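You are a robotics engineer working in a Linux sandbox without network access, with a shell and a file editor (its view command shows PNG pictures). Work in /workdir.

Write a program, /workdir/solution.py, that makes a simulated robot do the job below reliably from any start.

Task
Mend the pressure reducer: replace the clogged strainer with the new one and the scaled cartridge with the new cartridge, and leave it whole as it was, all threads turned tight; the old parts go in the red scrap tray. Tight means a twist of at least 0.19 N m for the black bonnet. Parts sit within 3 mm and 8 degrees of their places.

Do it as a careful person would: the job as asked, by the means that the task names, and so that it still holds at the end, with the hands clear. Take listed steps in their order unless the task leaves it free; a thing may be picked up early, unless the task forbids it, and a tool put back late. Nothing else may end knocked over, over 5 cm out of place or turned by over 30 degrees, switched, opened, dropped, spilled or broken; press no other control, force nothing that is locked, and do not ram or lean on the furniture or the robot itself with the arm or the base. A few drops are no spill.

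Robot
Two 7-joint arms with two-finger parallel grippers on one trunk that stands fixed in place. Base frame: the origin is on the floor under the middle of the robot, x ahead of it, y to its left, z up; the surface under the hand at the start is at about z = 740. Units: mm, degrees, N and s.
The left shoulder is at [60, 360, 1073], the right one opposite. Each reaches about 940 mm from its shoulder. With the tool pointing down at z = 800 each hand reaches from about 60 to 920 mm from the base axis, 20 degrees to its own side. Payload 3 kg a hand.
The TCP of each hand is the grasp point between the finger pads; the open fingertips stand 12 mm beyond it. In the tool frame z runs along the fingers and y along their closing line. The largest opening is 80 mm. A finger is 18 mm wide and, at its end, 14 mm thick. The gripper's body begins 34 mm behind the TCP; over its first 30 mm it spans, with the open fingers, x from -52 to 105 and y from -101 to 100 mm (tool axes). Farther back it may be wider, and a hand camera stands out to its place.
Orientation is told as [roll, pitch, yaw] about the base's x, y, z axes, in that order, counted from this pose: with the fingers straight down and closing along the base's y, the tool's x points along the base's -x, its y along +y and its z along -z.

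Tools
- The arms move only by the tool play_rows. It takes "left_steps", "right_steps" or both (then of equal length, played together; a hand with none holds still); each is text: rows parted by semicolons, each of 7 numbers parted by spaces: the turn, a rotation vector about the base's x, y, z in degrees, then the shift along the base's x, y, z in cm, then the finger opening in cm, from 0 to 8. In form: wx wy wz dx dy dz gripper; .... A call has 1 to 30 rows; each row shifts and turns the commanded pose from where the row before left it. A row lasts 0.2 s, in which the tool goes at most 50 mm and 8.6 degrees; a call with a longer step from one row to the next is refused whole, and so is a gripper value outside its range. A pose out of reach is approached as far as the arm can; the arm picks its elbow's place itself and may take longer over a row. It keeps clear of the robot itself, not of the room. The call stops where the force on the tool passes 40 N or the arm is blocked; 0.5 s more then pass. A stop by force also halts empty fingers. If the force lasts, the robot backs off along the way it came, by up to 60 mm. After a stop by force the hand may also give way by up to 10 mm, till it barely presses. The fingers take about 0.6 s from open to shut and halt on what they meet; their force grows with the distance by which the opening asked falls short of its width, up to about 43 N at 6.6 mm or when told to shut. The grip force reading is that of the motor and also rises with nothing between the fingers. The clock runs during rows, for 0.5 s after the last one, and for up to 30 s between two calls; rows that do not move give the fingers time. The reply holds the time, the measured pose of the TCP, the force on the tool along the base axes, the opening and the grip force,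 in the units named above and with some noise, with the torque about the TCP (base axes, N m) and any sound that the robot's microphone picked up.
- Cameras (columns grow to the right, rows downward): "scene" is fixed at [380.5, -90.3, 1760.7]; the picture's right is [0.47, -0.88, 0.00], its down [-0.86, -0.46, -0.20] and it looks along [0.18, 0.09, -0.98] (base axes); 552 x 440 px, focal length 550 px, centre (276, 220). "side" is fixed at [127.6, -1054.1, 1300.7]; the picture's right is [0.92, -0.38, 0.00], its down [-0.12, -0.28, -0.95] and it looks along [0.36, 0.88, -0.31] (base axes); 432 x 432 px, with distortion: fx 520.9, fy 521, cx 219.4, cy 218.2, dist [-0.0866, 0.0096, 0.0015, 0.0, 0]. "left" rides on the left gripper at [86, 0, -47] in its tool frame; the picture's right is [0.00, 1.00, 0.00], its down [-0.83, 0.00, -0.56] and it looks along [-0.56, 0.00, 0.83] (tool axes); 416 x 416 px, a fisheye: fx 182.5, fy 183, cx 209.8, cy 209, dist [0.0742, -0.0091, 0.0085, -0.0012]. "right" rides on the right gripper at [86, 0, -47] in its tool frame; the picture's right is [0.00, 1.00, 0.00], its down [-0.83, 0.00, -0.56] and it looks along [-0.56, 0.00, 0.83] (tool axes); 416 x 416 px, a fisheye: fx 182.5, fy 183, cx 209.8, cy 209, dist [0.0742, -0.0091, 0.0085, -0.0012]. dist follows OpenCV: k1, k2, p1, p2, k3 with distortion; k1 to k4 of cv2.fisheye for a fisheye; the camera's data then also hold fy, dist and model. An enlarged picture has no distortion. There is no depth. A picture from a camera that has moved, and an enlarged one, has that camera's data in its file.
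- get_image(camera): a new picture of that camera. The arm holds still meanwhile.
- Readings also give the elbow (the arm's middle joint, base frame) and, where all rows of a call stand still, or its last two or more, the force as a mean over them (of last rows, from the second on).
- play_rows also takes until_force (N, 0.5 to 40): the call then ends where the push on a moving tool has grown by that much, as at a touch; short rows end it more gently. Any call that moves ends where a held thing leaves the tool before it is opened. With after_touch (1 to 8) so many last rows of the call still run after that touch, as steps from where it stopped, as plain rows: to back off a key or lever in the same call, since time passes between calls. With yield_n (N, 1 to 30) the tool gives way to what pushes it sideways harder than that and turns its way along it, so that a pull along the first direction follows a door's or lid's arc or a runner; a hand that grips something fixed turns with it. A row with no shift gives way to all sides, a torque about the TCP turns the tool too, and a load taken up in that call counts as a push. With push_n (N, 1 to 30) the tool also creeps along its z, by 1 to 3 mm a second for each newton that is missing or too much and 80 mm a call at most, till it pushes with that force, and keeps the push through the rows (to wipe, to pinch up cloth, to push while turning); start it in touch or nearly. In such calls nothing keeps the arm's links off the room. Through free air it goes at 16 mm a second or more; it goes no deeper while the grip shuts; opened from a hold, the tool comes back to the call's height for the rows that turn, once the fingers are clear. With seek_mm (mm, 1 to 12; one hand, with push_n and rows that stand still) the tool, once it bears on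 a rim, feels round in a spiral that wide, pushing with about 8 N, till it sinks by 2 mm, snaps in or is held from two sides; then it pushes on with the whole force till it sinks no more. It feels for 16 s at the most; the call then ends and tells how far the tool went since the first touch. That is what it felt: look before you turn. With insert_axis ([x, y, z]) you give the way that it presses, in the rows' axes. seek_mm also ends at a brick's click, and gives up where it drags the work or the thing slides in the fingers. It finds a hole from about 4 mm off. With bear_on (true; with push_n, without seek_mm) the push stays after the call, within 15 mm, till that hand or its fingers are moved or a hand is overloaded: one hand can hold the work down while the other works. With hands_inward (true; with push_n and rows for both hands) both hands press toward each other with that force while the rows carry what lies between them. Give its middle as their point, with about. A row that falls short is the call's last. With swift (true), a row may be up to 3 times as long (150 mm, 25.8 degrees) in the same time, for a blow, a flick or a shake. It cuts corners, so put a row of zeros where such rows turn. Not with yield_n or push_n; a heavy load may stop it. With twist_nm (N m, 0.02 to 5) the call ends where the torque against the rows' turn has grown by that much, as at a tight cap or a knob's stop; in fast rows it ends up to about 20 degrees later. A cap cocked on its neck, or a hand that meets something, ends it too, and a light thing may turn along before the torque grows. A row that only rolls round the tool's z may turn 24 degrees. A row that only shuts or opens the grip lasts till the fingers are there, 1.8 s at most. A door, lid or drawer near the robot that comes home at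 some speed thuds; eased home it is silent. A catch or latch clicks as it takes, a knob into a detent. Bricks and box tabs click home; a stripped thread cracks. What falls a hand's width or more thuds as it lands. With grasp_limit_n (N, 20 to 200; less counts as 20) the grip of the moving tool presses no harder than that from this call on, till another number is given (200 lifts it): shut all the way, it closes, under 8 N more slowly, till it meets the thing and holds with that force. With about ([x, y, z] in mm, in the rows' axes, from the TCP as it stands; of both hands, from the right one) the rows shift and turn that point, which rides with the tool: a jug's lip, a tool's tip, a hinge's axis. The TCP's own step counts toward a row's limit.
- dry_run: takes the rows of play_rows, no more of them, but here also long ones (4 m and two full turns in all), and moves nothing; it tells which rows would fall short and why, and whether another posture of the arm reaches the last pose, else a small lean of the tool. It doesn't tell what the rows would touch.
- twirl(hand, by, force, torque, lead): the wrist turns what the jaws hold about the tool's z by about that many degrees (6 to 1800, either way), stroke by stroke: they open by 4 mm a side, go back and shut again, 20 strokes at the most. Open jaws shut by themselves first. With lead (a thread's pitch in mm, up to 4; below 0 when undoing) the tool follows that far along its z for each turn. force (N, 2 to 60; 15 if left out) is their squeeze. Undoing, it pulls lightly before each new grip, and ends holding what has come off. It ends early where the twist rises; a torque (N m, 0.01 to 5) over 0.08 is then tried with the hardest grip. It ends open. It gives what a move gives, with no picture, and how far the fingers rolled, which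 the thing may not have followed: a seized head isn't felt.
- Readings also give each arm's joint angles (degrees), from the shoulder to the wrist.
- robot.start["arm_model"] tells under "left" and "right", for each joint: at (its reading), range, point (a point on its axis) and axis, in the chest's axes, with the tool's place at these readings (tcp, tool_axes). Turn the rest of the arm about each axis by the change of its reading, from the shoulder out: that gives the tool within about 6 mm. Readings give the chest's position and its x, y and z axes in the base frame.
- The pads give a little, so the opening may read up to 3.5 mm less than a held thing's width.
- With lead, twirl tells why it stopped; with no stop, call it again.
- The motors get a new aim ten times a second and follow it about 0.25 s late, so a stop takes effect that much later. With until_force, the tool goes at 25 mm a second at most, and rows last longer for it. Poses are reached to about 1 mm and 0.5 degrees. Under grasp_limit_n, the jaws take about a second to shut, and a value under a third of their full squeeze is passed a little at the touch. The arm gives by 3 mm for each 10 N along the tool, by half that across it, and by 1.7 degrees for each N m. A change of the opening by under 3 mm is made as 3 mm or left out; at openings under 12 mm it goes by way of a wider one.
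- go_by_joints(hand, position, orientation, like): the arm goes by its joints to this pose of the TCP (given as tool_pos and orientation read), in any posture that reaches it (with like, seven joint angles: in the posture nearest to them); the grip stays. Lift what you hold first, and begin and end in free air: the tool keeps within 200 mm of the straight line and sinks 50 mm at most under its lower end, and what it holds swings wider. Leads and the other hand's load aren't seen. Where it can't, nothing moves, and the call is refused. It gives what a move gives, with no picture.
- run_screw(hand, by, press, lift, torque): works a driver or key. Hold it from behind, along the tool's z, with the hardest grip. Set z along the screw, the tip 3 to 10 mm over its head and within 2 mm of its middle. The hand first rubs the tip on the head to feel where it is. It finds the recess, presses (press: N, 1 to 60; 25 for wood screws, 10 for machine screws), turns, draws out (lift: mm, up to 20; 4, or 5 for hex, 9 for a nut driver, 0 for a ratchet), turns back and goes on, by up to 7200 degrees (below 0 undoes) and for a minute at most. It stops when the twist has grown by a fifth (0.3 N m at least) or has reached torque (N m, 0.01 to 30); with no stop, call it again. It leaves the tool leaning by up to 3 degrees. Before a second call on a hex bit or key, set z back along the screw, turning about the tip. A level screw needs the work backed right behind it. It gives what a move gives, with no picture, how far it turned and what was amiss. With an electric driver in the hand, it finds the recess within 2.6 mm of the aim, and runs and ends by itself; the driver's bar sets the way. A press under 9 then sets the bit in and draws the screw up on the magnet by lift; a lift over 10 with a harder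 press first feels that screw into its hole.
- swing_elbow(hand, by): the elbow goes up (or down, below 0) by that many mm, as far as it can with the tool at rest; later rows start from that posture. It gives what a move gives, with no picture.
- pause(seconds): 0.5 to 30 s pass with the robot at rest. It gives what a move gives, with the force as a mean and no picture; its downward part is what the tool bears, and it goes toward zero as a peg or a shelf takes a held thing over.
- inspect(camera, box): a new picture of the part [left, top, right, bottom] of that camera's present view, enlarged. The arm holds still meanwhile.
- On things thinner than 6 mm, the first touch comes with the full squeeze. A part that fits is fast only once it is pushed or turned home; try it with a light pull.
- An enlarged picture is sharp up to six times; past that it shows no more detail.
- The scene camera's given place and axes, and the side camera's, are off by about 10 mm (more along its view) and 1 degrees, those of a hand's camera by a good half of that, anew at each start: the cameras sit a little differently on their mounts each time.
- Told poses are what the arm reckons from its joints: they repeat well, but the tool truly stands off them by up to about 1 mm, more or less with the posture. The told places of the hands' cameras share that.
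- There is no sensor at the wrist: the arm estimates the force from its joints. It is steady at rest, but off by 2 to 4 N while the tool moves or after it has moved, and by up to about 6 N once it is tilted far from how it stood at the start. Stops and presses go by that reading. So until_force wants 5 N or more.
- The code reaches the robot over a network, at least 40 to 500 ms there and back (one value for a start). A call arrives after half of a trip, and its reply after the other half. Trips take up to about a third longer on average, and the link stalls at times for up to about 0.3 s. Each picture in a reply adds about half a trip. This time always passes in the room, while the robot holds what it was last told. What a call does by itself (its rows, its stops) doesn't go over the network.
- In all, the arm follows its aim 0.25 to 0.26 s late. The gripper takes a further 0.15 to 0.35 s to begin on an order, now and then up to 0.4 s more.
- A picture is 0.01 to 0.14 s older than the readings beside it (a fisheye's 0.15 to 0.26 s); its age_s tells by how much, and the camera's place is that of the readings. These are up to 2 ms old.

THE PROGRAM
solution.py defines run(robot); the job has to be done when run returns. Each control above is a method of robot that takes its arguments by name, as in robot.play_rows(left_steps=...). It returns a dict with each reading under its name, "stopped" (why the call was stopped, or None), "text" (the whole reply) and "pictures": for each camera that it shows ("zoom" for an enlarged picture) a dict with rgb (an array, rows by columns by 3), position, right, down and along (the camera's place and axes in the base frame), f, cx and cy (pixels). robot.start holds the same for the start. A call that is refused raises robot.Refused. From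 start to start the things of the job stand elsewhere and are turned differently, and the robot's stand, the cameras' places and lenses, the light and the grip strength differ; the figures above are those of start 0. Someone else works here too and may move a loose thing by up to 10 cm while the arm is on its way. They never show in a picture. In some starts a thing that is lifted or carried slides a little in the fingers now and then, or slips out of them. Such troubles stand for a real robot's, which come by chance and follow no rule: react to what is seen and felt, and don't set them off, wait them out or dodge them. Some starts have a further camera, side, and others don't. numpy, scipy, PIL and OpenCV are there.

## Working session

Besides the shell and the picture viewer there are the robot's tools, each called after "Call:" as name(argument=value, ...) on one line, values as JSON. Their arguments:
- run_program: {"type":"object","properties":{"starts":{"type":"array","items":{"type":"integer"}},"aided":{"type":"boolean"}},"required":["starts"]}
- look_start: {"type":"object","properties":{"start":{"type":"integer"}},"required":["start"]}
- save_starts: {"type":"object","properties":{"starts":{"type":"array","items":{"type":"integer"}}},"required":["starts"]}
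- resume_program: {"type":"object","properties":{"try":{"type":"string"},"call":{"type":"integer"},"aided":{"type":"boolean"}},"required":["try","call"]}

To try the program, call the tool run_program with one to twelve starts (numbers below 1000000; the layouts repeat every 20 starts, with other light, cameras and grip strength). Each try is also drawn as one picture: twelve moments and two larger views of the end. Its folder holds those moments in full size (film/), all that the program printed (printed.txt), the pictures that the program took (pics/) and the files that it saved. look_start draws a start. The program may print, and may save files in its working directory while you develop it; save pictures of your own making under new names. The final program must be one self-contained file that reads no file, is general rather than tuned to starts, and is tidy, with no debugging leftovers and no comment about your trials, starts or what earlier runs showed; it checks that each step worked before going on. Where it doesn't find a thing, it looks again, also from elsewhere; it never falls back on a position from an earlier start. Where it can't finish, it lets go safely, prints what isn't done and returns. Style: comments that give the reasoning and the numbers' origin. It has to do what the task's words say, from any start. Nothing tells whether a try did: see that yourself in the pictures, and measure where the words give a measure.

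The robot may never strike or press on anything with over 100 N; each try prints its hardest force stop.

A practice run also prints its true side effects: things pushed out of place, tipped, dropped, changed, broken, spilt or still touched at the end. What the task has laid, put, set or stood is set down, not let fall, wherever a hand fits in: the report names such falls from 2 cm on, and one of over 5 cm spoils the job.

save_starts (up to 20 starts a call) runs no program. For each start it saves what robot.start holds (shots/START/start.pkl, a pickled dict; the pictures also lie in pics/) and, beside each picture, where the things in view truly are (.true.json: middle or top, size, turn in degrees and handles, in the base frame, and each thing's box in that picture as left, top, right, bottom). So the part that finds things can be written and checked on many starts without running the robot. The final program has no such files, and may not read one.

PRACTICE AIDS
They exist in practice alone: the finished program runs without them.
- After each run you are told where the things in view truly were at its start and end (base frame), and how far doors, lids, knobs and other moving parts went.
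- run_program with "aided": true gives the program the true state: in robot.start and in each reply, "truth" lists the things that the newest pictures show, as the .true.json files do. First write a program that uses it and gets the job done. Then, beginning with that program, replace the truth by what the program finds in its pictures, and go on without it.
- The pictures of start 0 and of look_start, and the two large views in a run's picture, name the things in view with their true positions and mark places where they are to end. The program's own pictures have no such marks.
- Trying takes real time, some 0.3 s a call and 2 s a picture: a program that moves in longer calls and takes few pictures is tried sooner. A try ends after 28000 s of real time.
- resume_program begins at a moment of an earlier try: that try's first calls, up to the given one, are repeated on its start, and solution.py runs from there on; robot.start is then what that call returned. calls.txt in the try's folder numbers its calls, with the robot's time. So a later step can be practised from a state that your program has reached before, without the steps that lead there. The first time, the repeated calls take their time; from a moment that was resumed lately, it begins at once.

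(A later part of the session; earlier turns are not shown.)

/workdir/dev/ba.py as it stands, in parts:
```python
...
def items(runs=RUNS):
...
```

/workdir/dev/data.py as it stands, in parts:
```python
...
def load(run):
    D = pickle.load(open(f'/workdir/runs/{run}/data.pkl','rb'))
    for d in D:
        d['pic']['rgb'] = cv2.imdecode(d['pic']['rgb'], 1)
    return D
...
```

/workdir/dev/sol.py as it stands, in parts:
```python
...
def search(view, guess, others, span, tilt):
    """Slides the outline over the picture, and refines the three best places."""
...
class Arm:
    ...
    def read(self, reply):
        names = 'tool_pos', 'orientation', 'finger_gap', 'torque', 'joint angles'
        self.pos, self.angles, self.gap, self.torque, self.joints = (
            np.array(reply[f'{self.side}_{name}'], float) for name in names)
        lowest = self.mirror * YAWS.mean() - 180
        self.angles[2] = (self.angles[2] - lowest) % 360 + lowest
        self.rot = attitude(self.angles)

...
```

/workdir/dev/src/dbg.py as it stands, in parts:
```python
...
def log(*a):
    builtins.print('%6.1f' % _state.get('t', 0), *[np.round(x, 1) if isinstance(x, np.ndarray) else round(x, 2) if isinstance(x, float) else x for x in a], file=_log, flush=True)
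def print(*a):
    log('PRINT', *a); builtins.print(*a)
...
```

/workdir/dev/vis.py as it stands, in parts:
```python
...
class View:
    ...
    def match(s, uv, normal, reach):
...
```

```bash
cd /workdir && cat > dev/drops2.py <<'E'
import glob,re,sys,numpy as np
hold={'bonnet':73,'spring plate':25,'spring':39,'slip ring':14,'old cartridge':57,'new cartridge':57,'old strainer':44,'new strainer':44}
for f in sorted(glob.glob(f'runs/{sys.argv[1]}*/log.txt')):
    L=open(f).read().split('\n'); c=None; out=[]
    for i,l in enumerate(L):
        if 'SURVEY' in l: c=np.array(re.findall(r'-?\d+\.?\d*',l.split('SURVEY')[1])[:3],float)
        m=re.match(r'\s*([\d.]+) SLIP! ([a-z ]+) \[(.*)\]$',l)
        if m and c is not None:
            p=np.array(m[3].replace(',',' ').split(),float); end='LOST'
            for j in range(i+1,len(L)):
                if 'found False' in L[j]: break
                if 'found True' in L[j]:
                    k=re.search(r'idn #\d+ ([a-z ]+) sc .* foot \[(.*?)\] tilt ([\d.]+)',L[j-1])
                    if k: end='%s t%d'%(np.round(np.array(k[2].split(),float)-c).astype(int)[:2].tolist(),float(k[3]))
                    break
            d=p-c
            out.append('%s@%d (%d,%d) h%d -> %s'%(m[2],float(m[1]),d[0],d[1],d[2]-hold[m[2]],end))
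    print(f[5:-8],'; '.join(out))
E
python dev/drops2.py 051; grep -n "40 N" runs/051_start3006/log.txt | head -2 | cut -c1-100; awk '/SLIP!/{c++} c>=1' runs/051_start3006/log.txt | head -60 | cut -c1-190
```

```text
051_start3000 new strainer@408 (0,0) h85 -> [-2, 0] t0
051_start3001 new cartridge@431 (99,-101) h34 -> [100, -101] t0
051_start3002 new strainer@473 (-45,0) h83 -> LOST
051_start3003 old strainer@438 (83,7) h59 -> [117, 84] t179; new cartridge@584 (-61,-104) h59 -> [-62, -104] t0; old strainer@661 (58,-77) h69 -> LOST
051_start3005 bonnet@578 (135,-56) h47 -> [137, -57] t0; bonnet@620 (136,-56) h45 -> [136, -56] t0
051_start3006 bonnet@226 (0,0) h106 -> [0, 0] t0; bonnet@763 (80,1) h133 -> [79, 1] t0; old cartridge@983 (0,-1) h80 -> [0, -1] t0; old cartridge@1023 (39,69) h90 -> [64, 69] t78; old cartridge@1254 (77,140) h34 -> [76, 141] t0
051_start3007 spring plate@257 (119,-40) h78 -> [109, -59] t50; new strainer@548 (68,-1) h81 -> [68, -2] t0; spring@700 (90,-58) h46 -> [88, -55] t0; bonnet@855 (78,-83) h52 -> [79, -83] t0
051_start3008 old strainer@392 (80,0) h63 -> [80, -1] t0; bonnet@554 (-82,-137) h15 -> [68, -135] t77; new cartridge@593 (37,-113) h-2 -> [68, -135] t77; slip ring@776 (-12,-122) h60 -> [-15, -123] t179; spring@979 (-13,-156) h22 -> [4, -221] t90
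58: 264.0      >> [586.1, 14.8, 886.4] [-0.1, 0.0, -39.3] 35.9 [-0.3, -0.5, 0.6] ['stopped in row 3 
59: 264.0 PRINT Trouble: stopped in row 3 (right hand): the force on the tool passed its limit at 40
 226.6 SLIP! bonnet [585.5, 15.0, 919.7]
 226.6 PRINT Trouble: the held thing left the tool
 226.6 RECOVER BONNET r [585.5  15.  919.7] [  0.1   0.  185.3] 6.2
 232.5 FIND BONNET r [585.2  14.8 949.9] [  0.1   0.  185.2] 26.2
 232.5     idn #37 bonnet sc 0.57 foot [585.5  15.1 813.2] tilt 0.1 shift [0.2 0.2 3.3] err [0.6 0.1 0.2] 0
 232.5   confirm r [585.2  14.8 949.9] [  0.1   0.  185.2] 26.2
 243.0     idn #38 bonnet sc 0.59 foot [585.4  14.9 812.7] tilt 0.2 shift [-0.  -0.3 -0.5] err [ 0.5 -0.2 -0.3] 0
 243.0   found True cpu 6.24
 243.0 PICK BONNET r [585.6  15.1 964.2] [0.  0.1 0. ] 26.2
 243.0     chose [585.6  14.8 885.7] [0 0 5] cost 0.2 clear 20
 247.7     fit #40 bonnet sc 0.59 foot [585.6  14.9 812.9] tilt 0.2 shift [0.2 0.  0.2] err [ 0.8 -0.1 -0.1] 0
 256.0   unscrew bonnet r [586.3  14.8 886.5] [0.  0.2 4.9] 35.1
 256.0     fit #41 bonnet sc 0.53 foot [585.8  14.8 812.8] tilt 0.2 shift [ 0.2 -0.2 -0.1] err [ 1.  -0.3 -0.2] 0
 264.0      >> [586.1, 14.8, 886.4] [-0.1, 0.0, -39.3] 35.9 [-0.3, -0.5, 0.6] ['stopped in row 3 (right hand): the force on the tool passed its limit at 40 N (the readings are from after the
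 264.0 PRINT Trouble: stopped in row 3 (right hand): the force on the tool passed its limit at 40 N (the readings are from after the stop)
 264.0 RECOVER BONNET r [586.1  14.8 886.4] [ -0.1   0.  -39.3] 35.9
 270.2 FIND BONNET r [585.7  14.8 916.3] [ -0.1   0.  -39.2] 55.9
 270.2     idn #43 bonnet sc 0.6 foot [585.5  14.7 812.9] tilt 0.2 shift [-0.1 -0.3  0.2] err [ 0.7 -0.4 -0.1] 0
 270.2   confirm r [585.7  14.8 916.3] [ -0.1   0.  -39.2] 55.9
 278.4     idn #44 bonnet sc 0.6 foot [585.2  15.3 812.9] tilt 0.2 shift [-0.4  0.7 -0. ] err [ 0.3  0.3 -0.1] 0
 278.4   found True cpu 6.78
 278.4 PICK BONNET r [585.6  14.  964. ] [ 0.  -0.2  0.1] 55.9
 278.4     chose [585.4  15.2 885.9] [0 0 5] cost 0.19 clear 20
 283.3     fit #46 bonnet sc 0.58 foot [585.4  15.1 812.6] tilt 0.2 shift [ 0.2 -0.2 -0.3] err [ 0.6  0.  -0.4] 0
 291.7   unscrew bonnet r [585.8  15.  885.8] [-0.1  0.1  4.8] 35.1
 291.7     fit #47 bonnet sc 0.55 foot [585.9  14.9 812.7] tilt 0.2 shift [ 0.5 -0.2  0.2] err [ 1.1 -0.1 -0.3] 0
 301.7      >> [585.3, 16.1, 887.5] [0.3, 0.2, 111.4] 35.9 [-1.8, 1.5, -0.4] ['stopped in row 13 (right hand): the force on the tool passed its limit at 40 N (the readings are from after th'
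 301.7 PRINT Trouble: stopped in row 13 (right hand): the force on the tool passed its limit at 40 N (the readings are from after the stop)
 301.7 RECOVER BONNET r [585.3  16.1 887.5] [  0.3   0.2 111.4] 35.9
 307.5 FIND BONNET r [584.9  15.9 917.1] [  0.3   0.2 111.3] 55.9
 307.5     idn #49 bonnet sc 0.59 foot [585.4  15.  812.9] tilt 0.2 shift [ 0.3 -1.3 -1.6] err [ 0.5  0.1 -0.1] 0
 307.5   confirm r [584.9  15.9 917.1] [  0.3   0.2 111.3] 55.9
 317.7     idn #50 bonnet sc 0.59 foot [585.3  15.  812.7] tilt 0.1 shift [-0.1 -0.1 -0.2] err [ 0.4 -0.  -0.3] 0
 317.7   found True cpu 6.73
 317.7 PICK BONNET r [585.3  14.7 964.4] [0.1 0.  0.2] 55.9
 317.7     chose [585.4  15.  885.7] [0 0 5] cost 0.18 clear 20
 322.9     fit #52 bonnet sc 0.59 foot [585.5  14.8 812.7] tilt 0.2 shift [ 0.2 -0.2  0.1] err [ 0.6 -0.2 -0.3] 0
 331.2   unscrew bonnet r [585.8  14.7 885.7] [0.  0.1 5.1] 35.1
 331.2     fit #53 bonnet sc 0.55 foot [585.8  14.8 812.8] tilt 0.2 shift [ 0.3 -0.   0.1] err [ 1.  -0.2 -0.2] 0
 339.5      >> [585.4, 15.1, 885.4] [-0.3, -0.3, -43.2] 35.9 [-1.1, 1.0, -1.7] ['stopped in row 3 (right hand): the force on the tool passed its limit at 40 N (the readings are from after th
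 339.5 PRINT Trouble: stopped in row 3 (right hand): the force on the tool passed its limit at 40 N (the readings are from after the stop)
 339.5 RECOVER BONNET r [585.4  15.1 885.4] [ -0.3  -0.3 -43.2] 35.9
 345.5 FIND BONNET r [585.6  15.2 915.4] [ -0.3  -0.3 -43.2] 55.9
 345.5     idn #55 bonnet sc 0.59 foot [585.8  14.8 812.6] tilt 0.2 shift [ 0.4 -0.1  0.1] err [ 0.9 -0.3 -0.4] 0
 345.5   confirm r [585.6  15.2 915.4] [ -0.3  -0.3 -43.2] 55.9
 354.2     idn #56 bonnet sc 0.59 foot [585.4  15.  812.9] tilt 0.2 shift [-0.3  0.3  0.2] err [ 0.6 -0.  -0.1] 0
 354.2   found True cpu 7.25
 354.2 PICK BONNET r [585.6  14.3 963.7] [0.2 0.2 0.1] 55.9
 354.2     chose [585.6  15.  885.9] [0 0 5] cost 0.19 clear 20
 359.6     fit #58 bonnet sc 0.58 foot [585.5  15.  812.8] tilt 0.2 shift [ 0.1 -0.1 -0.1] err [ 0.7 -0.1 -0.2] 0
 368.1   unscrew bonnet r [586.1  15.  885.3] [ 0.1 -0.1  4.7] 35.1
 368.1     fit #59 bonnet sc 0.55 foot [585.8  15.  812.8] tilt 0.2 shift [0.3 0.  0.1] err [ 1.  -0.1 -0.2] 0
 378.4      >> [585.7, 14.5, 887.4] [0.3, -0.3, 123.8] 35.1 [-1.7, 1.9, -0.5] ['stopped in row 14 (right hand): the force on the tool passed its limit at 40 N (the readings are from after th
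 378.4 PRINT Trouble: stopped in row 14 (right hand): the force on the tool passed its limit at 40 N (the readings are from after the stop)
 378.4 RECOVER BONNET r [585.7  14.5 887.4] [  0.3  -0.3 123.8] 35.1
 384.2 FIND BONNET r [585.6  14.5 916.6] [  0.3  -0.3 123.7] 55.1
 384.2     idn #61 bonnet sc 0.58 foot [585.3  15.1 813.2] tilt 0.1 shift [-0.3  0.6 -1.8] err [0.4 0.1 0.2] 0
 384.2   confirm r [585.6  14.5 916.6] [  0.3  -0.3 123.7] 55.1
 394.5     idn #62 bonnet sc 0.6 foot [585.4  15.  812.8] tilt 0.2 shift [ 0.1 -0.1 -0.3] err [ 0.5 -0.  -0.2] 0
 394.5   found True cpu 6.7
```

```bash
cd /workdir && grep -n ">>.*40 N\|unscrew bonnet" runs/051_start3006/log.txt | cut -c1-135 | head -34; grep -n "40 N" -B6 -A3 runs/038_start1255/printed.txt runs/04*_start1255/log.txt 2>/dev/null | cut -c1-200 | head -20; grep -c "40 N" runs/*/printed.txt | grep -v ":0"
```

```text
39: 148.1   unscrew bonnet r [585.5  15.  878.6] [0. 0. 5.] 35.4
56: 256.0   unscrew bonnet r [586.3  14.8 886.5] [0.  0.2 4.9] 35.1
58: 264.0      >> [586.1, 14.8, 886.4] [-0.1, 0.0, -39.3] 35.9 [-0.3, -0.5, 0.6] ['stopped in row 3 (right hand): the force on the tool
69: 291.7   unscrew bonnet r [585.8  15.  885.8] [-0.1  0.1  4.8] 35.1
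71: 301.7      >> [585.3, 16.1, 887.5] [0.3, 0.2, 111.4] 35.9 [-1.8, 1.5, -0.4] ['stopped in row 13 (right hand): the force on the tool
82: 331.2   unscrew bonnet r [585.8  14.7 885.7] [0.  0.1 5.1] 35.1
84: 339.5      >> [585.4, 15.1, 885.4] [-0.3, -0.3, -43.2] 35.9 [-1.1, 1.0, -1.7] ['stopped in row 3 (right hand): the force on the too
95: 368.1   unscrew bonnet r [586.1  15.  885.3] [ 0.1 -0.1  4.7] 35.1
97: 378.4      >> [585.7, 14.5, 887.4] [0.3, -0.3, 123.8] 35.1 [-1.7, 1.9, -0.5] ['stopped in row 14 (right hand): the force on the too
108: 407.6   unscrew bonnet r [585.3  14.9 885.9] [-0.1  0.   5.1] 35.1
110: 416.0      >> [586.4, 14.5, 885.6] [0.0, 0.0, -25.9] 35.1 [-0.6, 0.3, 0.4] ['stopped in row 4 (right hand): the force on the tool 
121: 443.3   unscrew bonnet r [585.8  15.  885.6] [ 0.1 -0.1  5. ] 35.1
123: 451.7      >> [585.7, 14.6, 886.0] [-0.1, -0.2, -36.8] 35.9 [0.3, 1.0, -0.4] ['stopped in row 3 (right hand): the force on the too
134: 479.6   unscrew bonnet r [585.7  15.  886.2] [0.  0.1 5.1] 35.1
136: 488.1      >> [585.7, 14.8, 885.9] [-0.1, 0.2, -39.6] 35.9 [-1.0, -0.8, 0.5] ['stopped in row 3 (right hand): the force on the too
147: 516.5   unscrew bonnet r [585.9  14.8 886.2] [-0.1  0.   4.8] 35.1
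149: 524.7      >> [585.2, 15.5, 886.0] [0.0, 0.2, -51.3] 35.4 [-0.2, 0.7, -1.0] ['stopped in row 2 (right hand): the force on the tool
160: 553.9   unscrew bonnet r [585.7  14.7 886.1] [ 0.1 -0.1  5. ] 35.1
162: 562.1      >> [584.6, 15.3, 886.8] [0.1, -0.1, -25.6] 35.1 [-2.7, 0.0, -0.7] ['stopped in row 4 (right hand): the force on the too
173: 589.6   unscrew bonnet r [586.1  15.1 885.5] [-0.2 -0.1  5. ] 35.1
175: 598.0      >> [585.0, 15.5, 885.9] [-0.2, 0.0, -24.5] 35.1 [-1.5, 0.1, 0.8] ['stopped in row 4 (right hand): the force on the tool
186: 626.5   unscrew bonnet r [585.7  14.8 885.1] [0.1 0.1 5. ] 35.1
188: 634.5      >> [587.5, 13.5, 885.5] [0.1, 0.3, -45.5] 35.9 [-0.5, 1.3, -0.4] ['stopped in row 3 (right hand): the force on the tool
199: 662.3   unscrew bonnet r [585.7  15.1 885.8] [-0.3  0.1  4.9] 35.1
201: 673.1      >> [586.0, 14.4, 887.4] [0.1, -0.1, 131.1] 35.6 [-0.5, -0.1, 0.5] ['stopped in row 14 (right hand): the force on the to
212: 703.8   unscrew bonnet r [585.6  15.  885.8] [0.1 0.  5.3] 35.1
214: 712.6      >> [585.9, 14.9, 886.4] [-0.4, 0.0, -17.5] 35.9 [-2.6, 0.0, -1.0] ['stopped in row 4 (right hand): the force on the too
225: 739.3   unscrew bonnet r [585.8  15.1 886.2] [0.1 0.1 4.8] 35.1
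runs/038_start1255/printed.txt:1:Trouble: stopped in row 26 (right hand): the force on the tool passed its limit at 40 N (the readings are from after the stop)
runs/038_start1255/printed.txt-2-The bonnet bears a twist of 0.46 N m.
runs/038_start1255/printed.txt-3-Done.
runs/015_start14/printed.txt:1
runs/016_start0/printed.txt:1
runs/016_start5/printed.txt:1
runs/025_start18/printed.txt:1
runs/038_start1255/printed.txt:1
runs/039_start1255/printed.txt:2
runs/040_start1255/printed.txt:1
runs/049_start3008/printed.txt:1
runs/049_start3009/printed.txt:1
runs/051_start3006/printed.txt:13
```

```bash
cd /workdir && awk '$1>1200' runs/051_start3006/log.txt | grep -v "chose\|confirm\|twist" | cut -c1-150 | grep -n "PRINT\|SLIP\|PICK\|short by\|END\|found" | tail -75 | cut -c1-110
```

```text
4:1225.1   short by -0.26
7:1229.9 PICK OLD CARTRIDGE r [650.5  15.  825.2] [ -0.2 -27.8 139.8] 50.5
11:1254.2 SLIP! old cartridge [662.8, 155.7, 831.7]
12:1254.2 PRINT Trouble: the held thing left the tool
24:1311.4   found True cpu 36.75
27:1325.5 PICK OLD CARTRIDGE r [585.5  14.3 902.8] [ 0.1 -0.1 -0.3] 20.0
35:1366.8   short by -0.49
38:1371.8 PICK OLD CARTRIDGE l [665.8 -17.  842.6] [ 0.1  0.  -5. ] 50.2
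40:1386.9 PRINT Trouble: it is not where it was
51:1431.5   found True cpu 33.69
52:1431.5 PICK OLD CARTRIDGE r [724.4 -39.6 869. ] [-0.3  0.   0.2] 69.9
63:1467.4   short by -0.21
66:1472.5 PICK OLD STRAINER r [510.5 199.3 845.3] [0.1 0.1 5. ] 50.2
76:1512.8   short by -0.3
79:1517.8 PICK NEW STRAINER r [558.4 189.  833.1] [-0.1  0.1  4.9] 50.5
87:1564.4   short by -0.21
90:1569.4 PICK NEW CARTRIDGE r [586.5  15.  874.1] [-0.1  0.2  5. ] 50.2
95:1592.4 PRINT Trouble: the spring plate may have been moved
101:1606.8   found True cpu 8.09
111:1622.3   short by 14.91
114:1640.5 PRINT new cartridge: it does not go home as it is held
119:1656.3 PRINT Trouble: the spring may have been moved
124:1678.9   found True cpu 21.37
134:1706.7   short by 14.61
137:1725.1 PRINT new cartridge: it does not go home as it is held
146:1754.2   short by -1.19
157:1783.2   found True cpu 17.06
158:1783.2 PICK NEW CARTRIDGE r [511.4 -64.9 866.7] [ 0.1  0.  -0.2] 49.7
166:1811.4   short by -0.66
169:1816.3 PICK NEW CARTRIDGE r [ 493.1 -134.   826.5] [ -0.5  62.2 -55.4] 50.5
177:1861.6   short by -0.43
180:1866.4 PICK SLIP RING r [585.7  16.  891. ] [ -0.1   0.  -55.2] 50.2
185:1887.9 PRINT Trouble: the spring may have been moved
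186:1887.9 RECOVER SLIP RING r [ 667.2 -124.1  789.4] [-0.1 -0.1 20. ] 36.5
190:1910.0   found True cpu 23.71
197:1938.2   short by 0.2
200:1943.1 PICK SPRING r [585.3  16.  888.5] [0. 0. 5.] 50.5
208:1977.8   short by -0.68
211:1984.2 PICK SPRING PLATE r [584.8  15.6 920.6] [0. 0. 5.] 36.2
213:2007.7 PRINT Trouble: the spring plate had to be pushed into the open
219:2026.9   found True cpu 7.04
220:2026.9 PICK SPRING PLATE r [672.2  97.  866.6] [0.1 0.  0. ] 20.0
222:2043.9 PRINT Trouble: the spring plate had to be pushed into the open
227:2056.8   found True cpu 5.03
228:2056.8 PICK SPRING PLATE r [652.9  99.9 867.1] [ 0.2 -0.2 -0.3] 20.0
238:2100.8   short by -0.57
241:2105.7 PICK SPRING PLATE r [696.6 -96.2 829. ] [-0.2  0.   5. ] 50.2
243:2127.0 PRINT Trouble: the spring plate had to be pushed into the open
249:2151.0   found True cpu 6.96
250:2151.0 PICK SPRING PLATE l [651.3 150.2 866.7] [0.2 0.1 0.1] 50.2
259:2190.1   short by 1.21
262:2194.9 PICK SPRING PLATE l [ 597.6 -149.6  801.2] [   0.    47.2 -139.6] 36.7
271:2243.0   short by 1.77
274:2247.9 PICK BONNET r [586.8  16.5 937.7] [  0.   0. -25.] 36.7
283:2296.1   short by 2.02
286:2301.2 PICK BONNET r [586.4  16.3 941.8] [  0.    0.  -25.1] 61.0
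303:2487.4 PRINT Stopped: the bonnet does not turn tight. Not done: scrap the old strainer, fit the bonnet, ti
305:2493.3 END bonnet [585.0, 15.0, 857.0] 0
306:2493.3 END spring [586.0, 16.0, 852.0] 0
307:2493.3 END spring plate [587.0, 16.0, 876.0] 0
308:2493.3 END slip ring [586.0, 16.0, 833.0] 0
309:2493.3 END old cartridge [510.0, 199.0, 773.0] 0
310:2493.3 END old strainer [697.0, -96.0, 759.0] 0
311:2493.3 END new strainer [585.0, 16.0, 803.0] 0
312:2493.3 END new cartridge [585.0, 16.0, 818.0] 0
```

```bash
cd /workdir && awk '$1>2245' runs/051_start3006/log.txt | cut -c1-170 | head -36; grep SURVEY runs/051_start3006/log.txt; grep -n "tighten bonnet" -A22 runs/050_start3006/log.txt | cut -c1-150 | head -30; awk '$2>250 && $2<265' runs/051_start3006/calls.txt
```

```text
2247.9     fit #364 spring plate sc 0.62 foot [587.2  17.1 866.7] tilt 0.3 shift [-0.4  0.2 -0. ] err [0.2 1.  1.7] 0
2247.9 PICK BONNET r [586.8  16.5 937.7] [  0.   0. -25.] 36.7
2247.9     chose [472.7  95.5 812.7] [  0   0 -25] cost 0.26 clear 20
2253.7     fit #366 bonnet sc 0.57 foot [472.6  97.2 741.7] tilt 0.2 shift [-0.1  1.5  2. ] err [0.6 1.  1.7] 0
2261.7   fit bonnet r [473.6  96.5 814.6] [  0.1   0.  -25. ] 35.1
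2261.7     chose [586.5  14.3 885.8] [  0.   0. -25.] cost 0.25 clear 20
2261.7   route bonnet [-112.8   82.    74.8] [ 77.5 141.4 126.8] [ 80.    1.4 126.8] [  1.1  -0.6 233.7] yaw -25.0 -25.0 edge -156.0 cpu 0.35
2280.5     fit #369 valve sc 0.48 foot [584.7  16.6 763.4] tilt 1.1 shift [-0.3  1.6  1.6]
2280.5   lower bonnet r [586.6  14.  973. ] [ -0.4   0.1 -25. ] 35.1
2280.5     fit #370 bonnet sc 0.58 foot [585.9  13.6 899.5] tilt 0.5 shift [ 0.8 -0.4 -0.6] err [1.3 0.9 1.5] 1
2296.1      >> [586.2, 16.1, 888.3] [0.1, 0.0, -25.1] 35.1 [-1.7, 0.4, 0.7] ['stopped in row 26 (right hand): the force on the tool changed by as much as was asked; the c
2296.1     fit #371 bonnet sc 0.58 foot [586.1  16.3 814.9] tilt 0.3 shift [ 0.  -0.1  0.2] err [1.1 1.1 1.9] 0
2296.1   short by 2.02
2296.1   release bonnet r [586.2  16.1 888.3] [  0.1   0.  -25.1] 35.1
2301.2     fit #372 bonnet sc 0.58 foot [585.5  16.5 814.6] tilt 0.2 shift [-0.6 -0.  -0.3] err [0.5 1.3 1.6] 0
2301.2 PICK BONNET r [586.4  16.3 941.8] [  0.    0.  -25.1] 61.0
2301.2     chose [585.5  16.2 887.6] [  0   0 -25] cost 0.28 clear 20
2303.4     fit #374 bonnet sc 0.56 foot [585.7  16.2 815.1] tilt 0.3 shift [ 0.2 -0.3  0.5] err [0.7 1.  2.1] 0
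2311.5   tighten bonnet r [585.8  16.1 888. ] [  0.    0.  -25.1] 35.1
2318.3     fit #375 bonnet sc 0.58 foot [586.   16.3 815.4] tilt 0.4 shift [ 0.3 -0.1  0.6] err [0.9 1.  2.4] 0
2332.0     fit #376 bonnet sc 0.59 foot [586.   16.3 814.6] tilt 0.4 shift [-0.3 -0.1 -0.1] err [0.9 0.9 2.6] 0
2345.2     fit #377 bonnet sc 0.58 foot [586.1  16.2 813.6] tilt 0.4 shift [-0.3  0.2 -0.2] err [1.  0.8 2.6] 0
2357.4     fit #378 bonnet sc 0.6 foot [585.9  16.4 812.4] tilt 0.4 shift [ 0.   0.2 -0.5] err [0.7 1.1 2.4] 0
2368.9     fit #379 bonnet sc 0.59 foot [586.   16.3 811.6] tilt 0.4 shift [ 0.7 -0.6  0.9] err [1.  1.  2.6] 0
2382.4     fit #380 bonnet sc 0.6 foot [586.   16.6 810.5] tilt 0.4 shift [-0.3  0.6 -0.3] err [0.9 1.2 2.5] 0
2394.3     fit #381 bonnet sc 0.59 foot [585.7  16.3 809.5] tilt 0.4 shift [-0.4 -0.5  0.1] err [0.7 0.9 2.5] 0
2406.3     fit #382 bonnet sc 0.59 foot [586.   16.4 808.6] tilt 0.4 shift [ 0.3  0.1 -0. ] err [1.  1.1 2.6] 0
2418.6     fit #383 bonnet sc 0.61 foot [586.   16.2 808.5] tilt 0.3 shift [0.  0.2 1. ] err [0.9 0.9 2.5] 0
2431.2     fit #384 bonnet sc 0.6 foot [585.9  16.2 808.5] tilt 0.3 shift [-0.4 -0.3 -0.5] err [0.8 0.9 2.5] 0
2444.0     fit #385 bonnet sc 0.6 foot [586.   16.2 808.5] tilt 0.4 shift [ 0.6 -0.1 -0.2] err [0.9 0.9 2.5] 0
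2456.6     fit #386 bonnet sc 0.6 foot [586.   16.2 808.4] tilt 0.3 shift [-0.1  0.2  0.3] err [0.9 0.9 2.4] 0
2469.6     fit #387 bonnet sc 0.6 foot [585.7  16.6 808.5] tilt 0.4 shift [-0.5  0.6  0.2] err [0.6 1.2 2.5] 0
2482.1     fit #388 bonnet sc 0.59 foot [585.9  16.4 808.4] tilt 0.3 shift [ 0.  -0.2 -0.2] err [0.8 1.1 2.4] 0
2487.4 PRINT Stopped: the bonnet does not turn tight. Not done: scrap the old strainer, fit the bonnet, tighten the bonnet
2488.8      >> [586.5, 15.5, 880.8] [0.1, 0.0, -39.5] 36.2 [0.2, -0.8, -0.9] ['stopped in row 3 (right hand): the force on the tool changed by as much as was asked; the c
2493.3 END bonnet [585.0, 15.0, 857.0] 0
 134.6 SURVEY [585.4  14.9 739.9] mount [1.89, -0.97, -11.49, -0.33, 0.19, 0.26] [-1.85, 0.03, 1.31, -0.39, -0.07, -0.09] pipes 91
206: 732.6   tighten bonnet r [585.   14.7 885.8] [ 0.   0.1 20.1] 35.9
207- 739.0     fit #127 bonnet sc 0.58 foot [585.5  15.  812.9] tilt 0.3 shift [ 0.2 -0.7  0.8] err [ 0.5 -0.2 -0.1] 0
208- 751.0     fit #128 bonnet sc 0.59 foot [585.5  15.2 811.9] tilt 0.3 shift [-0.3  0.6 -1. ] err [ 0.6 -0.1 -0.1] 0
209- 762.7     fit #129 bonnet sc 0.6 foot [585.6  15.2 810.9] tilt 0.3 shift [ 0.7 -0.4 -0. ] err [ 0.6 -0.1 -0.1] 0
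210- 774.4     fit #130 bonnet sc 0.6 foot [585.7  15.2 809.9] tilt 0.3 shift [-0.1  0.1  0. ] err [ 0.8 -0.1 -0.1] 0
211- 786.1     fit #131 bonnet sc 0.6 foot [585.6  15.  809.1] tilt 0.3 shift [-0.  -0.   0.5] err [ 0.6 -0.3  0.1] 0
212- 798.1     fit #132 bonnet sc 0.59 foot [585.6  14.9 807.6] tilt 0.3 shift [-0.4  0.  -0.6] err [ 0.7 -0.2 -0.4] 0
213- 809.9     fit #133 bonnet sc 0.6 foot [585.7  15.  807. ] tilt 0.4 shift [0.2 0.1 0.9] err [ 0.8 -0.3  0. ] 0
214- 821.7     fit #134 bonnet sc 0.61 foot [585.8  15.  805.8] tilt 0.3 shift [ 0.2 -0.1 -0.3] err [ 0.9 -0.3 -0.2] 0
215- 834.0     fit #135 bonnet sc 0.6 foot [585.6  15.  805.9] tilt 0.3 shift [ 0.  -0.4 -0.3] err [ 0.6 -0.2 -0.1] 0
216- 841.2       twist 0.09
217- 844.4       twist 0.71
218- 846.3       twist 0.59
219- 847.8       twist 0.29
220- 849.2       twist 0.15
221- 851.1       twist 0.52
222- 852.5       twist 0.62
223- 854.5       twist 0.56
224- 854.5 PRINT The bonnet sinks no more and bears a twist of 0.50 N m.
225- 854.5   release bonnet r [585.1  14.6 879. ] [ 0.1  0.1 49. ] 36.2
226- 858.8     fit #136 bonnet sc 0.6 foot [585.3  14.9 805.6] tilt 0.1 shift [ 0.9  0.3 -0.1] err [ 0.4 -0.2 -0.4] 0
227- 858.8   recheck old cartridge r [585.4  13.8 933.1] [ 0.1  0.1 47.9] 61.0
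228- 858.8   confirm r [585.4  13.8 933.1] [ 0.1  0.1 47.9] 61.0
131 250.3 s play_rows
132 254.1 s play_rows
133 256.0 s play_rows
134 256.3 s inspect
135 258.2 s play_rows
136 259.4 s play_rows
137 261.0 s play_rows
138 262.7 s play_rows
139 264.0 s play_rows
```

```bash
cd /workdir && python - <<'E'
import re,pickle,numpy as np
L=open('runs/051_start3006/log.txt').read().split('\n')
out=[]
for l in L:
    m=re.match(r'\s*([\d.]+)\s+fit #(\d+) ([a-z ]+) sc ([\d.]+) .* tilt ([\d.]+) .*err \[(.*?)\]',l)
    if m and float(m[4])>0.5 and float(m[5])<3 and float(m[1])>700: out.append('%d:%s'%(float(m[1]),','.join(m[6].split()[1:])))
    if 'UNWIND' in l or re.search(r'PICK [A-Z ]+ l ',l): out.append('<<'+l[:40]+'>>')
print(' '.join(out[::1]))
E
```

```text
703:-0.2,-0.3 731:-0.1,-0.3 739:-0.3,-0.4 796:-0.3,0.6 851:-0.2,1.5 872:-1.1,-0.7 879:-1.1,-1.8 886:-0.3,0.1 892:-0.2,0.2 955:-0.2,-0.2 960:-0.7,-0.1 964:-0.8,-0.1 969:-0.6,0.3 1007:-0.5,0.1 1065:-0.5,-0.4 1095:-0.4,-1.1 1100:0.2,-0.3 1105:-0.5,-0.3 1229:-0.4,0.1 1236:-0.7,0.4 1339:-0.9,-0.2 1361:-0.6,-0.4 1366:-0.8,-1.1 1371:-0.5,-0.2 <<1371.8 PICK OLD CARTRIDGE l [665.8 -17. >> 1439:-0.7,-0.3 1463:-0.7,-0.7 1467:0.3,0.2 1472:0.4,-0.2 1477:-0.3,-0.3 1508:-0.,-0.2 1512:-0.4,-0.9 1517:-0.2,-0.1 1525:0.2,0.8 1555:0.,0.4 1564:-0.2,-0.8 1569:-0.2,0.2 1574:-0.1,-0.4 1614:-0.2,0.9 1698:0.,0.8 1806:-1.1,-0.9 1811:-1.,-1.3 1816:-0.9,-0.5 1823:-0.6,0. 1852:0.5,0.8 1852:-0.8,-0.2 1861:-0.8,-1. 1866:-0.6,-0.5 1874:-0.6,-0.1 1930:0.,-0.6 1930:-0.,-0.3 1938:-0.2,-0.1 1943:-0.2,-0.1 1949:-0.1,0.7 1969:-0.2,-0.4 1969:-0.5,-0.4 1977:0.3,-0.8 1984:0.2,-0.5 2065:-0.5,-0. 2096:-0.9,-0.5 2100:-0.6,-1.2 2105:-0.7,-0.4 <<2151.0 PICK SPRING PLATE l [651.3 150.2 >> 2194:0.3,1.3 <<2194.9 PICK SPRING PLATE l [ 597.6 -149.>> 2211:1.7,2. 2236:0.7,0.5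 2236:1.1,1.8 2243:0.8,1.7 2247:1.,1.7 2253:1.,1.7 2280:0.9,1.5 2296:1.1,1.9 2301:1.3,1.6 2303:1.,2.1 2318:1.,2.4 2332:0.9,2.6 2345:0.8,2.6 2357:1.1,2.4 2368:1.,2.6 2382:1.2,2.5 2394:0.9,2.5 2406:1.1,2.6 2418:0.9,2.5 2431:0.9,2.5 2444:0.9,2.5 2456:0.9,2.4 2469:1.2,2.5 2482:1.1,2.4
```

```bash
cd /workdir && python - <<'E'
import pickle,numpy as np,cv2
D=pickle.load(open('runs/051_start3006/data.pkl','rb'))
W=[d for d in D if d['pic'].get('model')=='fisheye' and d['side']=='right' and abs(d['gap']-61)<1]
print([(round(d['t']),round(d['gap'],1)) for d in W])
a,b=W[0],W[-1]
print(a['mount'],b['mount'])
ims=[cv2.imdecode(d['pic']['rgb'],1)[200:340,110:310,::-1] for d in (a,b)]
cv2.imwrite('dev/m.png',cv2.resize(np.hstack(ims),None,fx=3,fy=3,interpolation=cv2.INTER_NEAREST))
for d in D:
    if d['side']=='right' and (2090<d['t']<2320):
        p=d['pic']; print(round(d['t']),np.round((np.array(p['position'])-d['pos'])@d['rot'],1),end='; ')
E
awk '$1>2185 && $1<2240' runs/051_start3006/log.txt | cut -c1-170
```

```text
[(140, 61.3), (248, 61.3), (283, 61.0), (323, 61.0), (360, 61.0), (399, 61.0), (435, 61.0), (471, 61.0), (508, 61.0), (546, 61.6), (581, 61.0), (618, 61.0), (654, 61.0), (696, 61.8), (732, 61.8), (1066, 61.0), (2254, 61.6), (2303, 61.0)]
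[  1.8908526   -0.97143268 -11.48507263  -0.33060549   0.19300677
   0.25895712] [  1.8908526   -0.97143268 -11.48507263  -0.33060549   0.19300677
   0.25895712]
2096 [ 85.7  -0.1 -46.3]; 2096 [ 85.7  -0.1 -46.4]; 2101 [ 85.9  -0.2 -46.3]; 2106 [ 85.6  -0.2 -46.2]; 2133 [ 86.    0.  -46.5]; 2133 [ 86.1   0.1 -46.5]; 2133 [ 86.    0.  -46.5]; 2212 [ 85.9  -0.3 -46.5]; 2212 [ 85.9  -0.3 -46.6]; 2224 [ 85.8  -0.3 -46.5]; 2231 [ 85.4  -0.2 -46.2]; 2236 [ 85.4  -0.2 -46.3]; 2236 [ 85.4  -0.2 -46.3]; 2243 [ 85.7   0.3 -46.7]; 2248 [ 85.7  -0.  -46.5]; 2254 [ 85.6  -0.1 -47. ]; 2254 [ 85.6  -0.1 -47. ]; 2271 [ 85.6   0.  -46.4]; 2275 [ 85.5   0.1 -46.4]; 2280 [ 85.3   0.1 -46.4]; 2280 [ 85.3   0.1 -46.4]; 2296 [ 85.4  -0.2 -46.6]; 2301 [ 85.9  -0.  -46.3]; 2303 [ 85.6   0.  -46.5]; 2303 [ 85.6   0.  -46.5]; 2318 [ 86.   -0.  -46.2]; 2190.1      >> [597.5, -149.3, 756.1] [0.0, 47.2, -139.7] 22.7 [-2.7, -2.9, 1.6] ['stopped in row 8 (left hand): the force on the tool changed by as much as was asked; th
2190.1     fit #355 spring plate sc 0.6 foot [ 601.9 -146.1  741.9] tilt 8.0 shift [0.5 0.1 0.7] err [-0.1  0.4  0.8] 8
2190.1   short by 1.21
2190.1   release spring plate l [ 597.5 -149.3  756.1] [   0.    47.2 -139.7] 22.7
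2194.9     fit #356 spring plate sc 0.67 foot [ 601.9 -146.8  741.3] tilt 0.4 shift [-0.  -0.6 -0.7] err [-1.1  0.3  1.3] 0
2194.9 PICK SPRING PLATE l [ 597.6 -149.6  801.2] [   0.    47.2 -139.6] 36.7
2203.4     chose [ 601.9 -146.7  766.1] [  0   0 -25] cost 0.76 clear 20
2211.5     fit #358 spring plate sc 0.69 foot [ 603.3 -145.3  742. ] tilt 0.2 shift [1.3 1.4 0.7] err [0.2 1.7 2. ] 0
2218.8   fit spring plate r [ 603.2 -144.7  767.2] [  0.1  -0.1 -25. ] 12.7
2218.8     chose [585.4  15.5 890.1] [  0.   0. -25.] cost 0.25 clear 20
2218.8   route spring plate [  17.8 -160.2   26.9] [  82.4 -138.6   64. ] [ 80.    1.4 103.7] [  0.    0.6 168.9] yaw -25.0 -25.0 edge -156.0 cpu 0.27
2236.2     fit #361 spring sc 0.67 foot [587.   15.9 832.5] tilt 0.8 shift [0.9 0.5 1. ] err [2.2 0.7 0.5] 0
2236.2   lower spring plate r [585.3  15.  908.9] [ -0.4   0.  -25. ] 12.7
2236.2     fit #362 spring plate sc 0.56 foot [585.9  14.  882.8] tilt 0.7 shift [ 0.7 -0.1 -0.9] err [0.9 1.1 1.8] 1
```

View /workdir/dev/m.png

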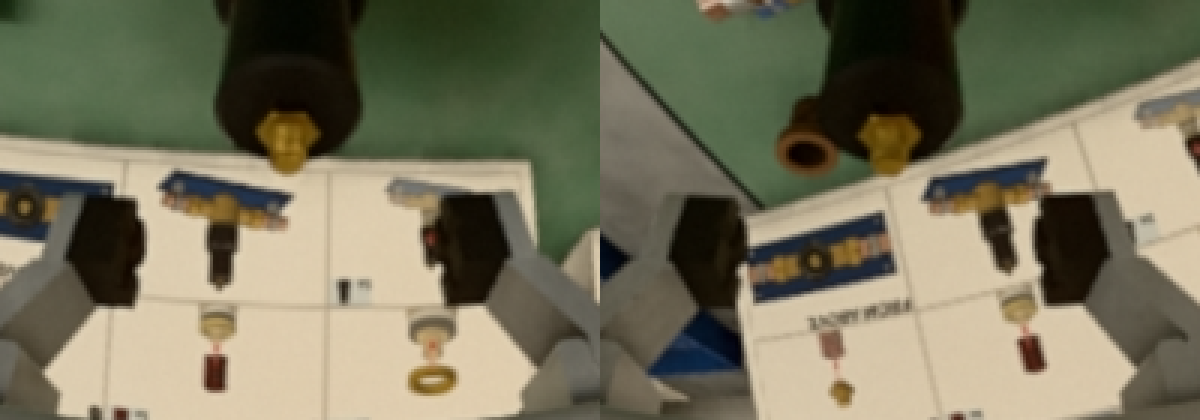

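```bash
cd /workdir && cat > solution.py <<'E'
def run(robot):
    def show(tag, r):
        print(tag, r['right_tool_pos'], r['right_orientation'], r['right_finger_gap'], r['right_wrist_force'], r['right_torque'], (r['stopped'] or '')[:70], [t['centre'] for t in r.get('truth', []) if t['name'] == 'black bonnet'])
    r = robot.play_rows(right_steps='; '.join(['0 0 0 0 0 0.2 0'] * 5 + ['0 0 0 0 0 0 0']), until_force=10)
    show('pull', r)
    show('look', robot.get_image(camera='right') | {k: v for k, v in r.items() if k.startswith('right')})
E
```

```text
(no output)
```

Call:
resume_program(try="051_start3006", call=134, aided=true)

```text
start 3006: the program ran to its end; ended at 259 s after 2 calls; force stops 0; side effects: pv bonnet is still touched; picture: runs/052_start3006/film.png
truly, at the start (base frame, mm): new strainer middle [457.0, -44.0, 759.0], turned 60.0 degrees; new cartridge middle [646.0, -158.0, 769.0], turned -4.0 degrees; black bonnet middle [585.0, 15.0, 857.0], turned -90.0 degrees; scrap top [534.0, 195.0, 744.0], turned -101.0 degrees; red-handled ball valve middle [554.0, 399.0, 765.0], turned -84.0 degrees; long cut tube middle [642.0, 310.0, 754.0], turned 0.0 degrees; bright copper tee middle [497.0, 336.0, 749.0], turned 175.0 degrees; long cut tube middle [690.0, 310.0, 754.0], turned 0.0 degrees; bright end cap middle [502.0, 445.0, 747.0], turned 90.0 degrees; red scrap tray middle [534.0, 195.0, 754.0], turned -101.0 degrees; long cut tube middle [738.0, 310.0, 754.0], turned 0.0 degrees; bright copper elbow middle [568.0, 506.0, 749.0], turned 155.0 degrees; bright end cap middle [494.0, 500.0, 747.0], turned 90.0 degrees; bright end cap middle [500.0, 555.0, 747.0], turned 90.0 degrees
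truly, at the end (base frame, mm): new strainer middle [457.0, -44.0, 759.0], turned 60.0 degrees; new cartridge middle [646.0, -158.0, 769.0], turned -4.0 degrees; black bonnet middle [585.0, 14.0, 874.0], turned -88.0 degrees; scrap top [534.0, 195.0, 744.0], turned -101.0 degrees; red scrap tray middle [534.0, 195.0, 754.0], turned -101.0 degrees; pressure reducer leaflet middle [863.0, -13.0, 873.0], turned -89.0 degrees; long cut tube middle [642.0, 310.0, 754.0], turned 0.0 degrees; long cut tube middle [690.0, 310.0, 754.0], turned 0.0 degrees; long cut tube middle [738.0, 310.0, 754.0], turned 0.0 degrees; bright copper tee middle [497.0, 336.0, 749.0], turned 175.0 degrees; red-handled ball valve middle [554.0, 399.0, 765.0], turned -84.0 degrees; bright end cap middle [494.0, 500.0, 747.0], turned 90.0 degrees; bright end cap middle [502.0, 445.0, 747.0], turned 90.0 degrees; bright end cap middle [500.0, 555.0, 747.0], turned 90.0 degrees; blue-handled ball valve middle [534.0, 612.0, 765.0], turned -98.0 degrees; bright copper elbow middle [568.0, 506.0, 749.0], turned 155.0 degrees
pull [586.5, 14.4, 896.6] [0.0, 0.2, 4.8] 35.1 [-0.4, -0.4, -3.2] [0.05, -0.01, -0.04]  [[585.0, 14.0, 874.0]]
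look [586.5, 14.4, 896.6] [0.0, 0.2, 4.8] 35.1 [-0.4, -0.4, -3.2] [0.05, -0.01, -0.04]  [[585.0, 14.0, 874.0]]
```

```bash
cd /workdir && sed -n '/^class View/,/^def suggestions/p' dev/src/p1.py
```

```text
class View:
    """A picture with its camera, corrected by the mount's shift and turn (camera axes)."""

    def __init__(self, picture, mount, hand, mat):
        self.picture, self.hand, self.mat = picture, hand, mat
        self.told = np.column_stack([picture['right'], picture['down'], picture['along']])
        self.eye = picture['position'] + self.told @ mount[:3]
        self.rot = self.told @ turn(mount[3:])
        self.rgb = picture['rgb'].astype(np.float32)
        self.maps = {}

    def project(self, points):
        lens = self.picture
        x, y, z = np.moveaxis((points - self.eye) @ self.rot, -1, 0)
        if lens.get('model') == 'fisheye':
            r = np.maximum(np.hypot(x, y), 1e-9)
            off_axis = np.minimum(np.arctan2(r, z), math.pi / 2)
            scale = off_axis * np.polyval([*lens['dist'][::-1], 1], off_axis ** 2) / r
        else:
            scale = 1 / np.maximum(z, 1)
        return np.stack([lens['f'] * x * scale + lens['cx'] - 0.5,
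                         lens.get('fy', lens['f']) * y * scale + lens['cy'] - 0.5], -1)

    def sees(self, points, others):
        """Which points are in the picture, with neither the hand nor one of the others in front."""
        uv = self.project(points)
        size = np.array(self.rgb.shape[1::-1])
        seen = np.all((uv > 3) & (uv < size - 4), axis=-1)
        if self.picture.get('model') == 'fisheye':
            seen &= np.linalg.norm(uv - size / 2, axis=-1) < size[0] / 2 - 4
        steps = np.concatenate([np.arange(0.5, 8, 0.5), np.arange(8, 90, 2), np.arange(90, 330, 6)])
        toward = self.eye - points
        reach = np.minimum(steps, np.linalg.norm(toward, axis=1, keepdims=True))
        rays = points[:, None] + unit(toward)[:, None] * reach[..., None]
        for other in [*others, self.hand]:
            seen[seen] = ~other.inside(rays[seen]).any(1)
        return seen

    def colour(self, name):
        """How well each pixel fits this colour, from 0 to 1. The 6 keeps dark grain from counting."""
        if 'tones' not in self.maps:
            tone = np.log((cv2.GaussianBlur(self.rgb, (0, 0), 0.6) + 6) / (self.mat + 6)).astype(np.float32)
            self.maps['tones'] = tone[..., 0] - tone[..., 1], tone[..., 2] - tone[..., 1], tone.max(2)
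        if name not in self.maps:
            fits = [[np.clip(0.5 + np.minimum(tone - low, high - tone) / ramp, 0, 1)
                     for tone, (low, high), ramp in zip(self.maps['tones'], ranges, (0.1, 0.15, 0.5))]
                    for ranges in COLOURS[name]]
            self.maps[name] = np.min(fits, 1).max(0)
        return self.maps[name]

    def edge_map(self, blur):
        """Each pixel's edge as a vector at twice its angle. Its length levels off at 1, and the
        slopes are those of log colour, so that a faint rim in the shade counts like a bright one."""
        if blur not in self.maps:
            tone = cv2.GaussianBlur(np.log(self.rgb + 25), (0, 0), blur)
            dx, dy = (cv2.Sobel(tone, cv2.CV_32F, *way, scale=blur / 8) for way in ((1, 0), (0, 1)))
            size = np.sqrt((dx * dx + dy * dy).sum(2))
            doubled = np.dstack([(dx * dx - dy * dy).sum(2), (2 * dx * dy).sum(2)])
            self.maps[blur] = doubled / (size * (size + 0.04) + 1e-9)[..., None]
        return self.maps[blur]

    def outline(self, body, others, step):
        """The body's visible edge points, as pixels, normals, and the pixels' answer to a nudge."""
        points, tangents = body.solid.edges((self.eye - body.foot) @ body.rot, step)
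        points = body.foot + points @ body.rot.T
        seen = self.sees(points, [body, *others])
        points, uv = points[seen], self.project(points[seen])
        along = unit(self.project(points + 0.1 * tangents[seen] @ body.rot.T) - uv)
        moves = [*np.eye(3), *(np.radians(np.cross(way, points - body.centre)) for way in body.rot.T[:2])]
        answer = np.stack([(self.project(points + 0.1 * move) - uv) / 0.1 for move in moves], -1)
        return uv, np.column_stack([along[:, 1], -along[:, 0]]), answer

    def nearest_edges(self, uv, normals, reach):
        """How far along its normal each pixel is from a like edge, and how clear that edge is."""
        if 'soft' not in self.maps:
            self.maps['soft'] = cv2.GaussianBlur(np.sqrt(self.rgb), (0, 0), 0.8)
        steps = np.arange(-reach - 1, reach + 1.01, 0.5)
        line = uv[:, None] + steps[:, None] * normals[:, None]
        tones = sample(self.maps['soft'], line)
        slope = np.linalg.norm(tones[:, 2:] - tones[:, :-2], axis=2)
        before, here, after = slope[:, :-2], slope[:, 1:-1], slope[:, 2:]
        likeness = (sample(self.edge_map(1), line[:, 2:-2]) * doubled(normals)[:, None]).sum(2)
        merit = np.maximum(likeness, 0) * ((here >= before) & (here > after))
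        best = np.arange(len(uv)), np.argmax(merit * np.exp(-(steps[2:-2] / reach) ** 2), 1)
        vertex = 0.25 * (before - after)[best] / np.minimum((before - 2 * here + after)[best], -1e-6)
        return steps[2:-2][best[1]] + np.clip(vertex, -0.25, 0.25), merit[best]

    def likeness(self, body, others):
        """The share of the body's visible skin that has its colour, in the worst of its colours.
        None if too little of it shows to tell."""
        every = len(body.solid.skin) // 700 + 1
        points, paint = body.skin(every), body.solid.paint[::every]
        seen = self.sees(points, [body, *others])
        shares = [sample(self.colour(c), self.project(points[seen & (paint == c)])).mean()
                  for c in body.solid.colours if np.sum(seen & (paint == c)) >= 12]
        return min(shares) if shares else None


def doubled(normals):
    x, y = normals.T
    return np.column_stack([x * x - y * y, 2 * x * y]).astype(np.float32)


def edge_scores(edge_map, uv, normals, answer, shifts):
    """How well an outline lies on like edges after each of the shifts."""
    places = uv + (shifts @ answer.reshape(-1, 3).T).reshape(len(shifts), -1, 2)
    return (sample(edge_map, places) * doubled(normals)).sum(2).mean(1)


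def best_of(fits):
    return max(fits, key=lambda result: result[1])


def refine(view, body, others, guess, span, tilt, reaches):
    """Draws the outline onto the nearest edges (Gauss-Newton), with a weak pull towards the guess.
    Gives the body and the share of its outline that then lies on an edge."""
    stiffness = np.diag([0, 0, 0, tilt ** -2, tilt ** -2])
    stiffness[:3, :3] = np.linalg.inv(span @ span.T)
    for reach in reaches:
        uv, normals, answer = view.outline(body, others, 1.5)
        if len(uv) < 30:
            return body, 0
        off, merit = view.nearest_edges(uv, normals, reach)
        slopes = (normals[:, :, None] * answer).sum(1)
        tipped = np.degrees(np.cross(body.axis, guess.axis) @ body.rot[:, :2])
        pull = np.concatenate([guess.centre - body.centre, tipped])
        change = np.zeros(5)
        for _ in range(5):
            # Neighbouring points err alike, so each counts for a third; far ones hardly count.
            weight = merit / 3 / (1 + (3 * (off - slopes @ change) / reach) ** 2) ** 2
            change = np.linalg.solve(slopes.T @ (slopes * weight[:, None]) + stiffness,
                                     slopes.T @ (weight * off) + stiffness @ pull)
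        body = body.nudged(change)
    return body, np.mean(merit * np.exp(-0.5 * (off - slopes @ change) ** 2))


def search(view, guess, others, span, tilt):
    """Slides the outline over the picture, and refines the three best places."""
    uv, normals, answer = view.outline(guess, others, 2.5)
    if len(uv) < 20:
        return guess, 0
    answer = answer[:, :, :3] @ span
    slopes = (normals[:, :, None] * answer).sum(1)
    # The search is spaced by what shows: finely across the view, coarsely along it.
    power, ways = np.linalg.eigh(slopes.T @ slopes / len(uv))
    pixels = np.sqrt(np.maximum(power, 1e-9))
    spacing = 1.3
    while np.prod(2 * (pixels // spacing) + 1) > 9000:
        spacing *= 1.15
    offsets = lattice(*(np.arange(-n, n + 1) * spacing for n in pixels // spacing))
    offsets = offsets[np.linalg.norm(offsets / pixels, axis=1) <= 1]
    shifts = offsets / pixels @ ways.T
    scores = edge_scores(view.edge_map(1 if spacing < 2 else 2), uv, normals, answer, shifts)
    reaches = (3, 2, 1.5, 1.5) if tilt < 1 else (5, 4, 3, 2, 1.5, 1.5)
    found = []
    for _ in range(3):
        best = np.argmax(scores)
        start = guess.nudged(np.concatenate([span @ shifts[best], [0, 0]]))
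        found.append(refine(view, start, others, guess, span, tilt, reaches))
        scores[np.linalg.norm(offsets - offsets[best], axis=1) < 1.9 * spacing] = -1
    return best_of(found)


def fit(view, guess, others, span, tilt=0.01):
    """The body near the guess that suits the picture best, and how well (0 to 1).

    span holds the half axes of the room to search, tilt is how far it may lean from the guess.
    """
    def merit(found):
        # A coil's turn and its distance can make up for each other; of like fits the one nearest the guess wins.
        return found[1] - 0.05 * np.sum(np.linalg.solve(span, found[0].centre - guess.centre) ** 2)

    fits = [search(view, guess.shaped(guise), others, span, tilt) for guise in guess.solid.guises]
    body, score = max(fits, key=merit)
    body, score = body.shaped(guess.solid), score / body.solid.CLARITY
    # Edges alone can be had from clutter; the colours must be right too, in half of it at least.
    return body, score * min(1, 2 * (view.likeness(body, others) or 0))


def colour_scores(view, solid, centres, axis):
    """How much the picture looks like the solid with this axis, at each of the centres."""
    toward = unit(view.eye - centres)
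    cosine = np.clip(toward @ axis, -1, 1)
    along = unit(axis - cosine[:, None] * toward + [1e-6, 0, 0])
    uv = view.project(centres)
    ways = np.stack([view.project(centres + way) - uv for way in (along, np.cross(toward, along))], 1)
    polars = 10 * np.round(np.degrees(np.arccos(cosine)) / 10).astype(int)
    scores = np.zeros(len(centres))
    for polar in np.unique(polars):
        these = polars == polar
        for colour, places, weight in solid.template(polar):
            scores[these] += weight * sample(view.colour(colour), uv[these, None] + places @ ways[these]).sum(1)
    return scores


def suggestions(view, part, ground, axes, count):
```

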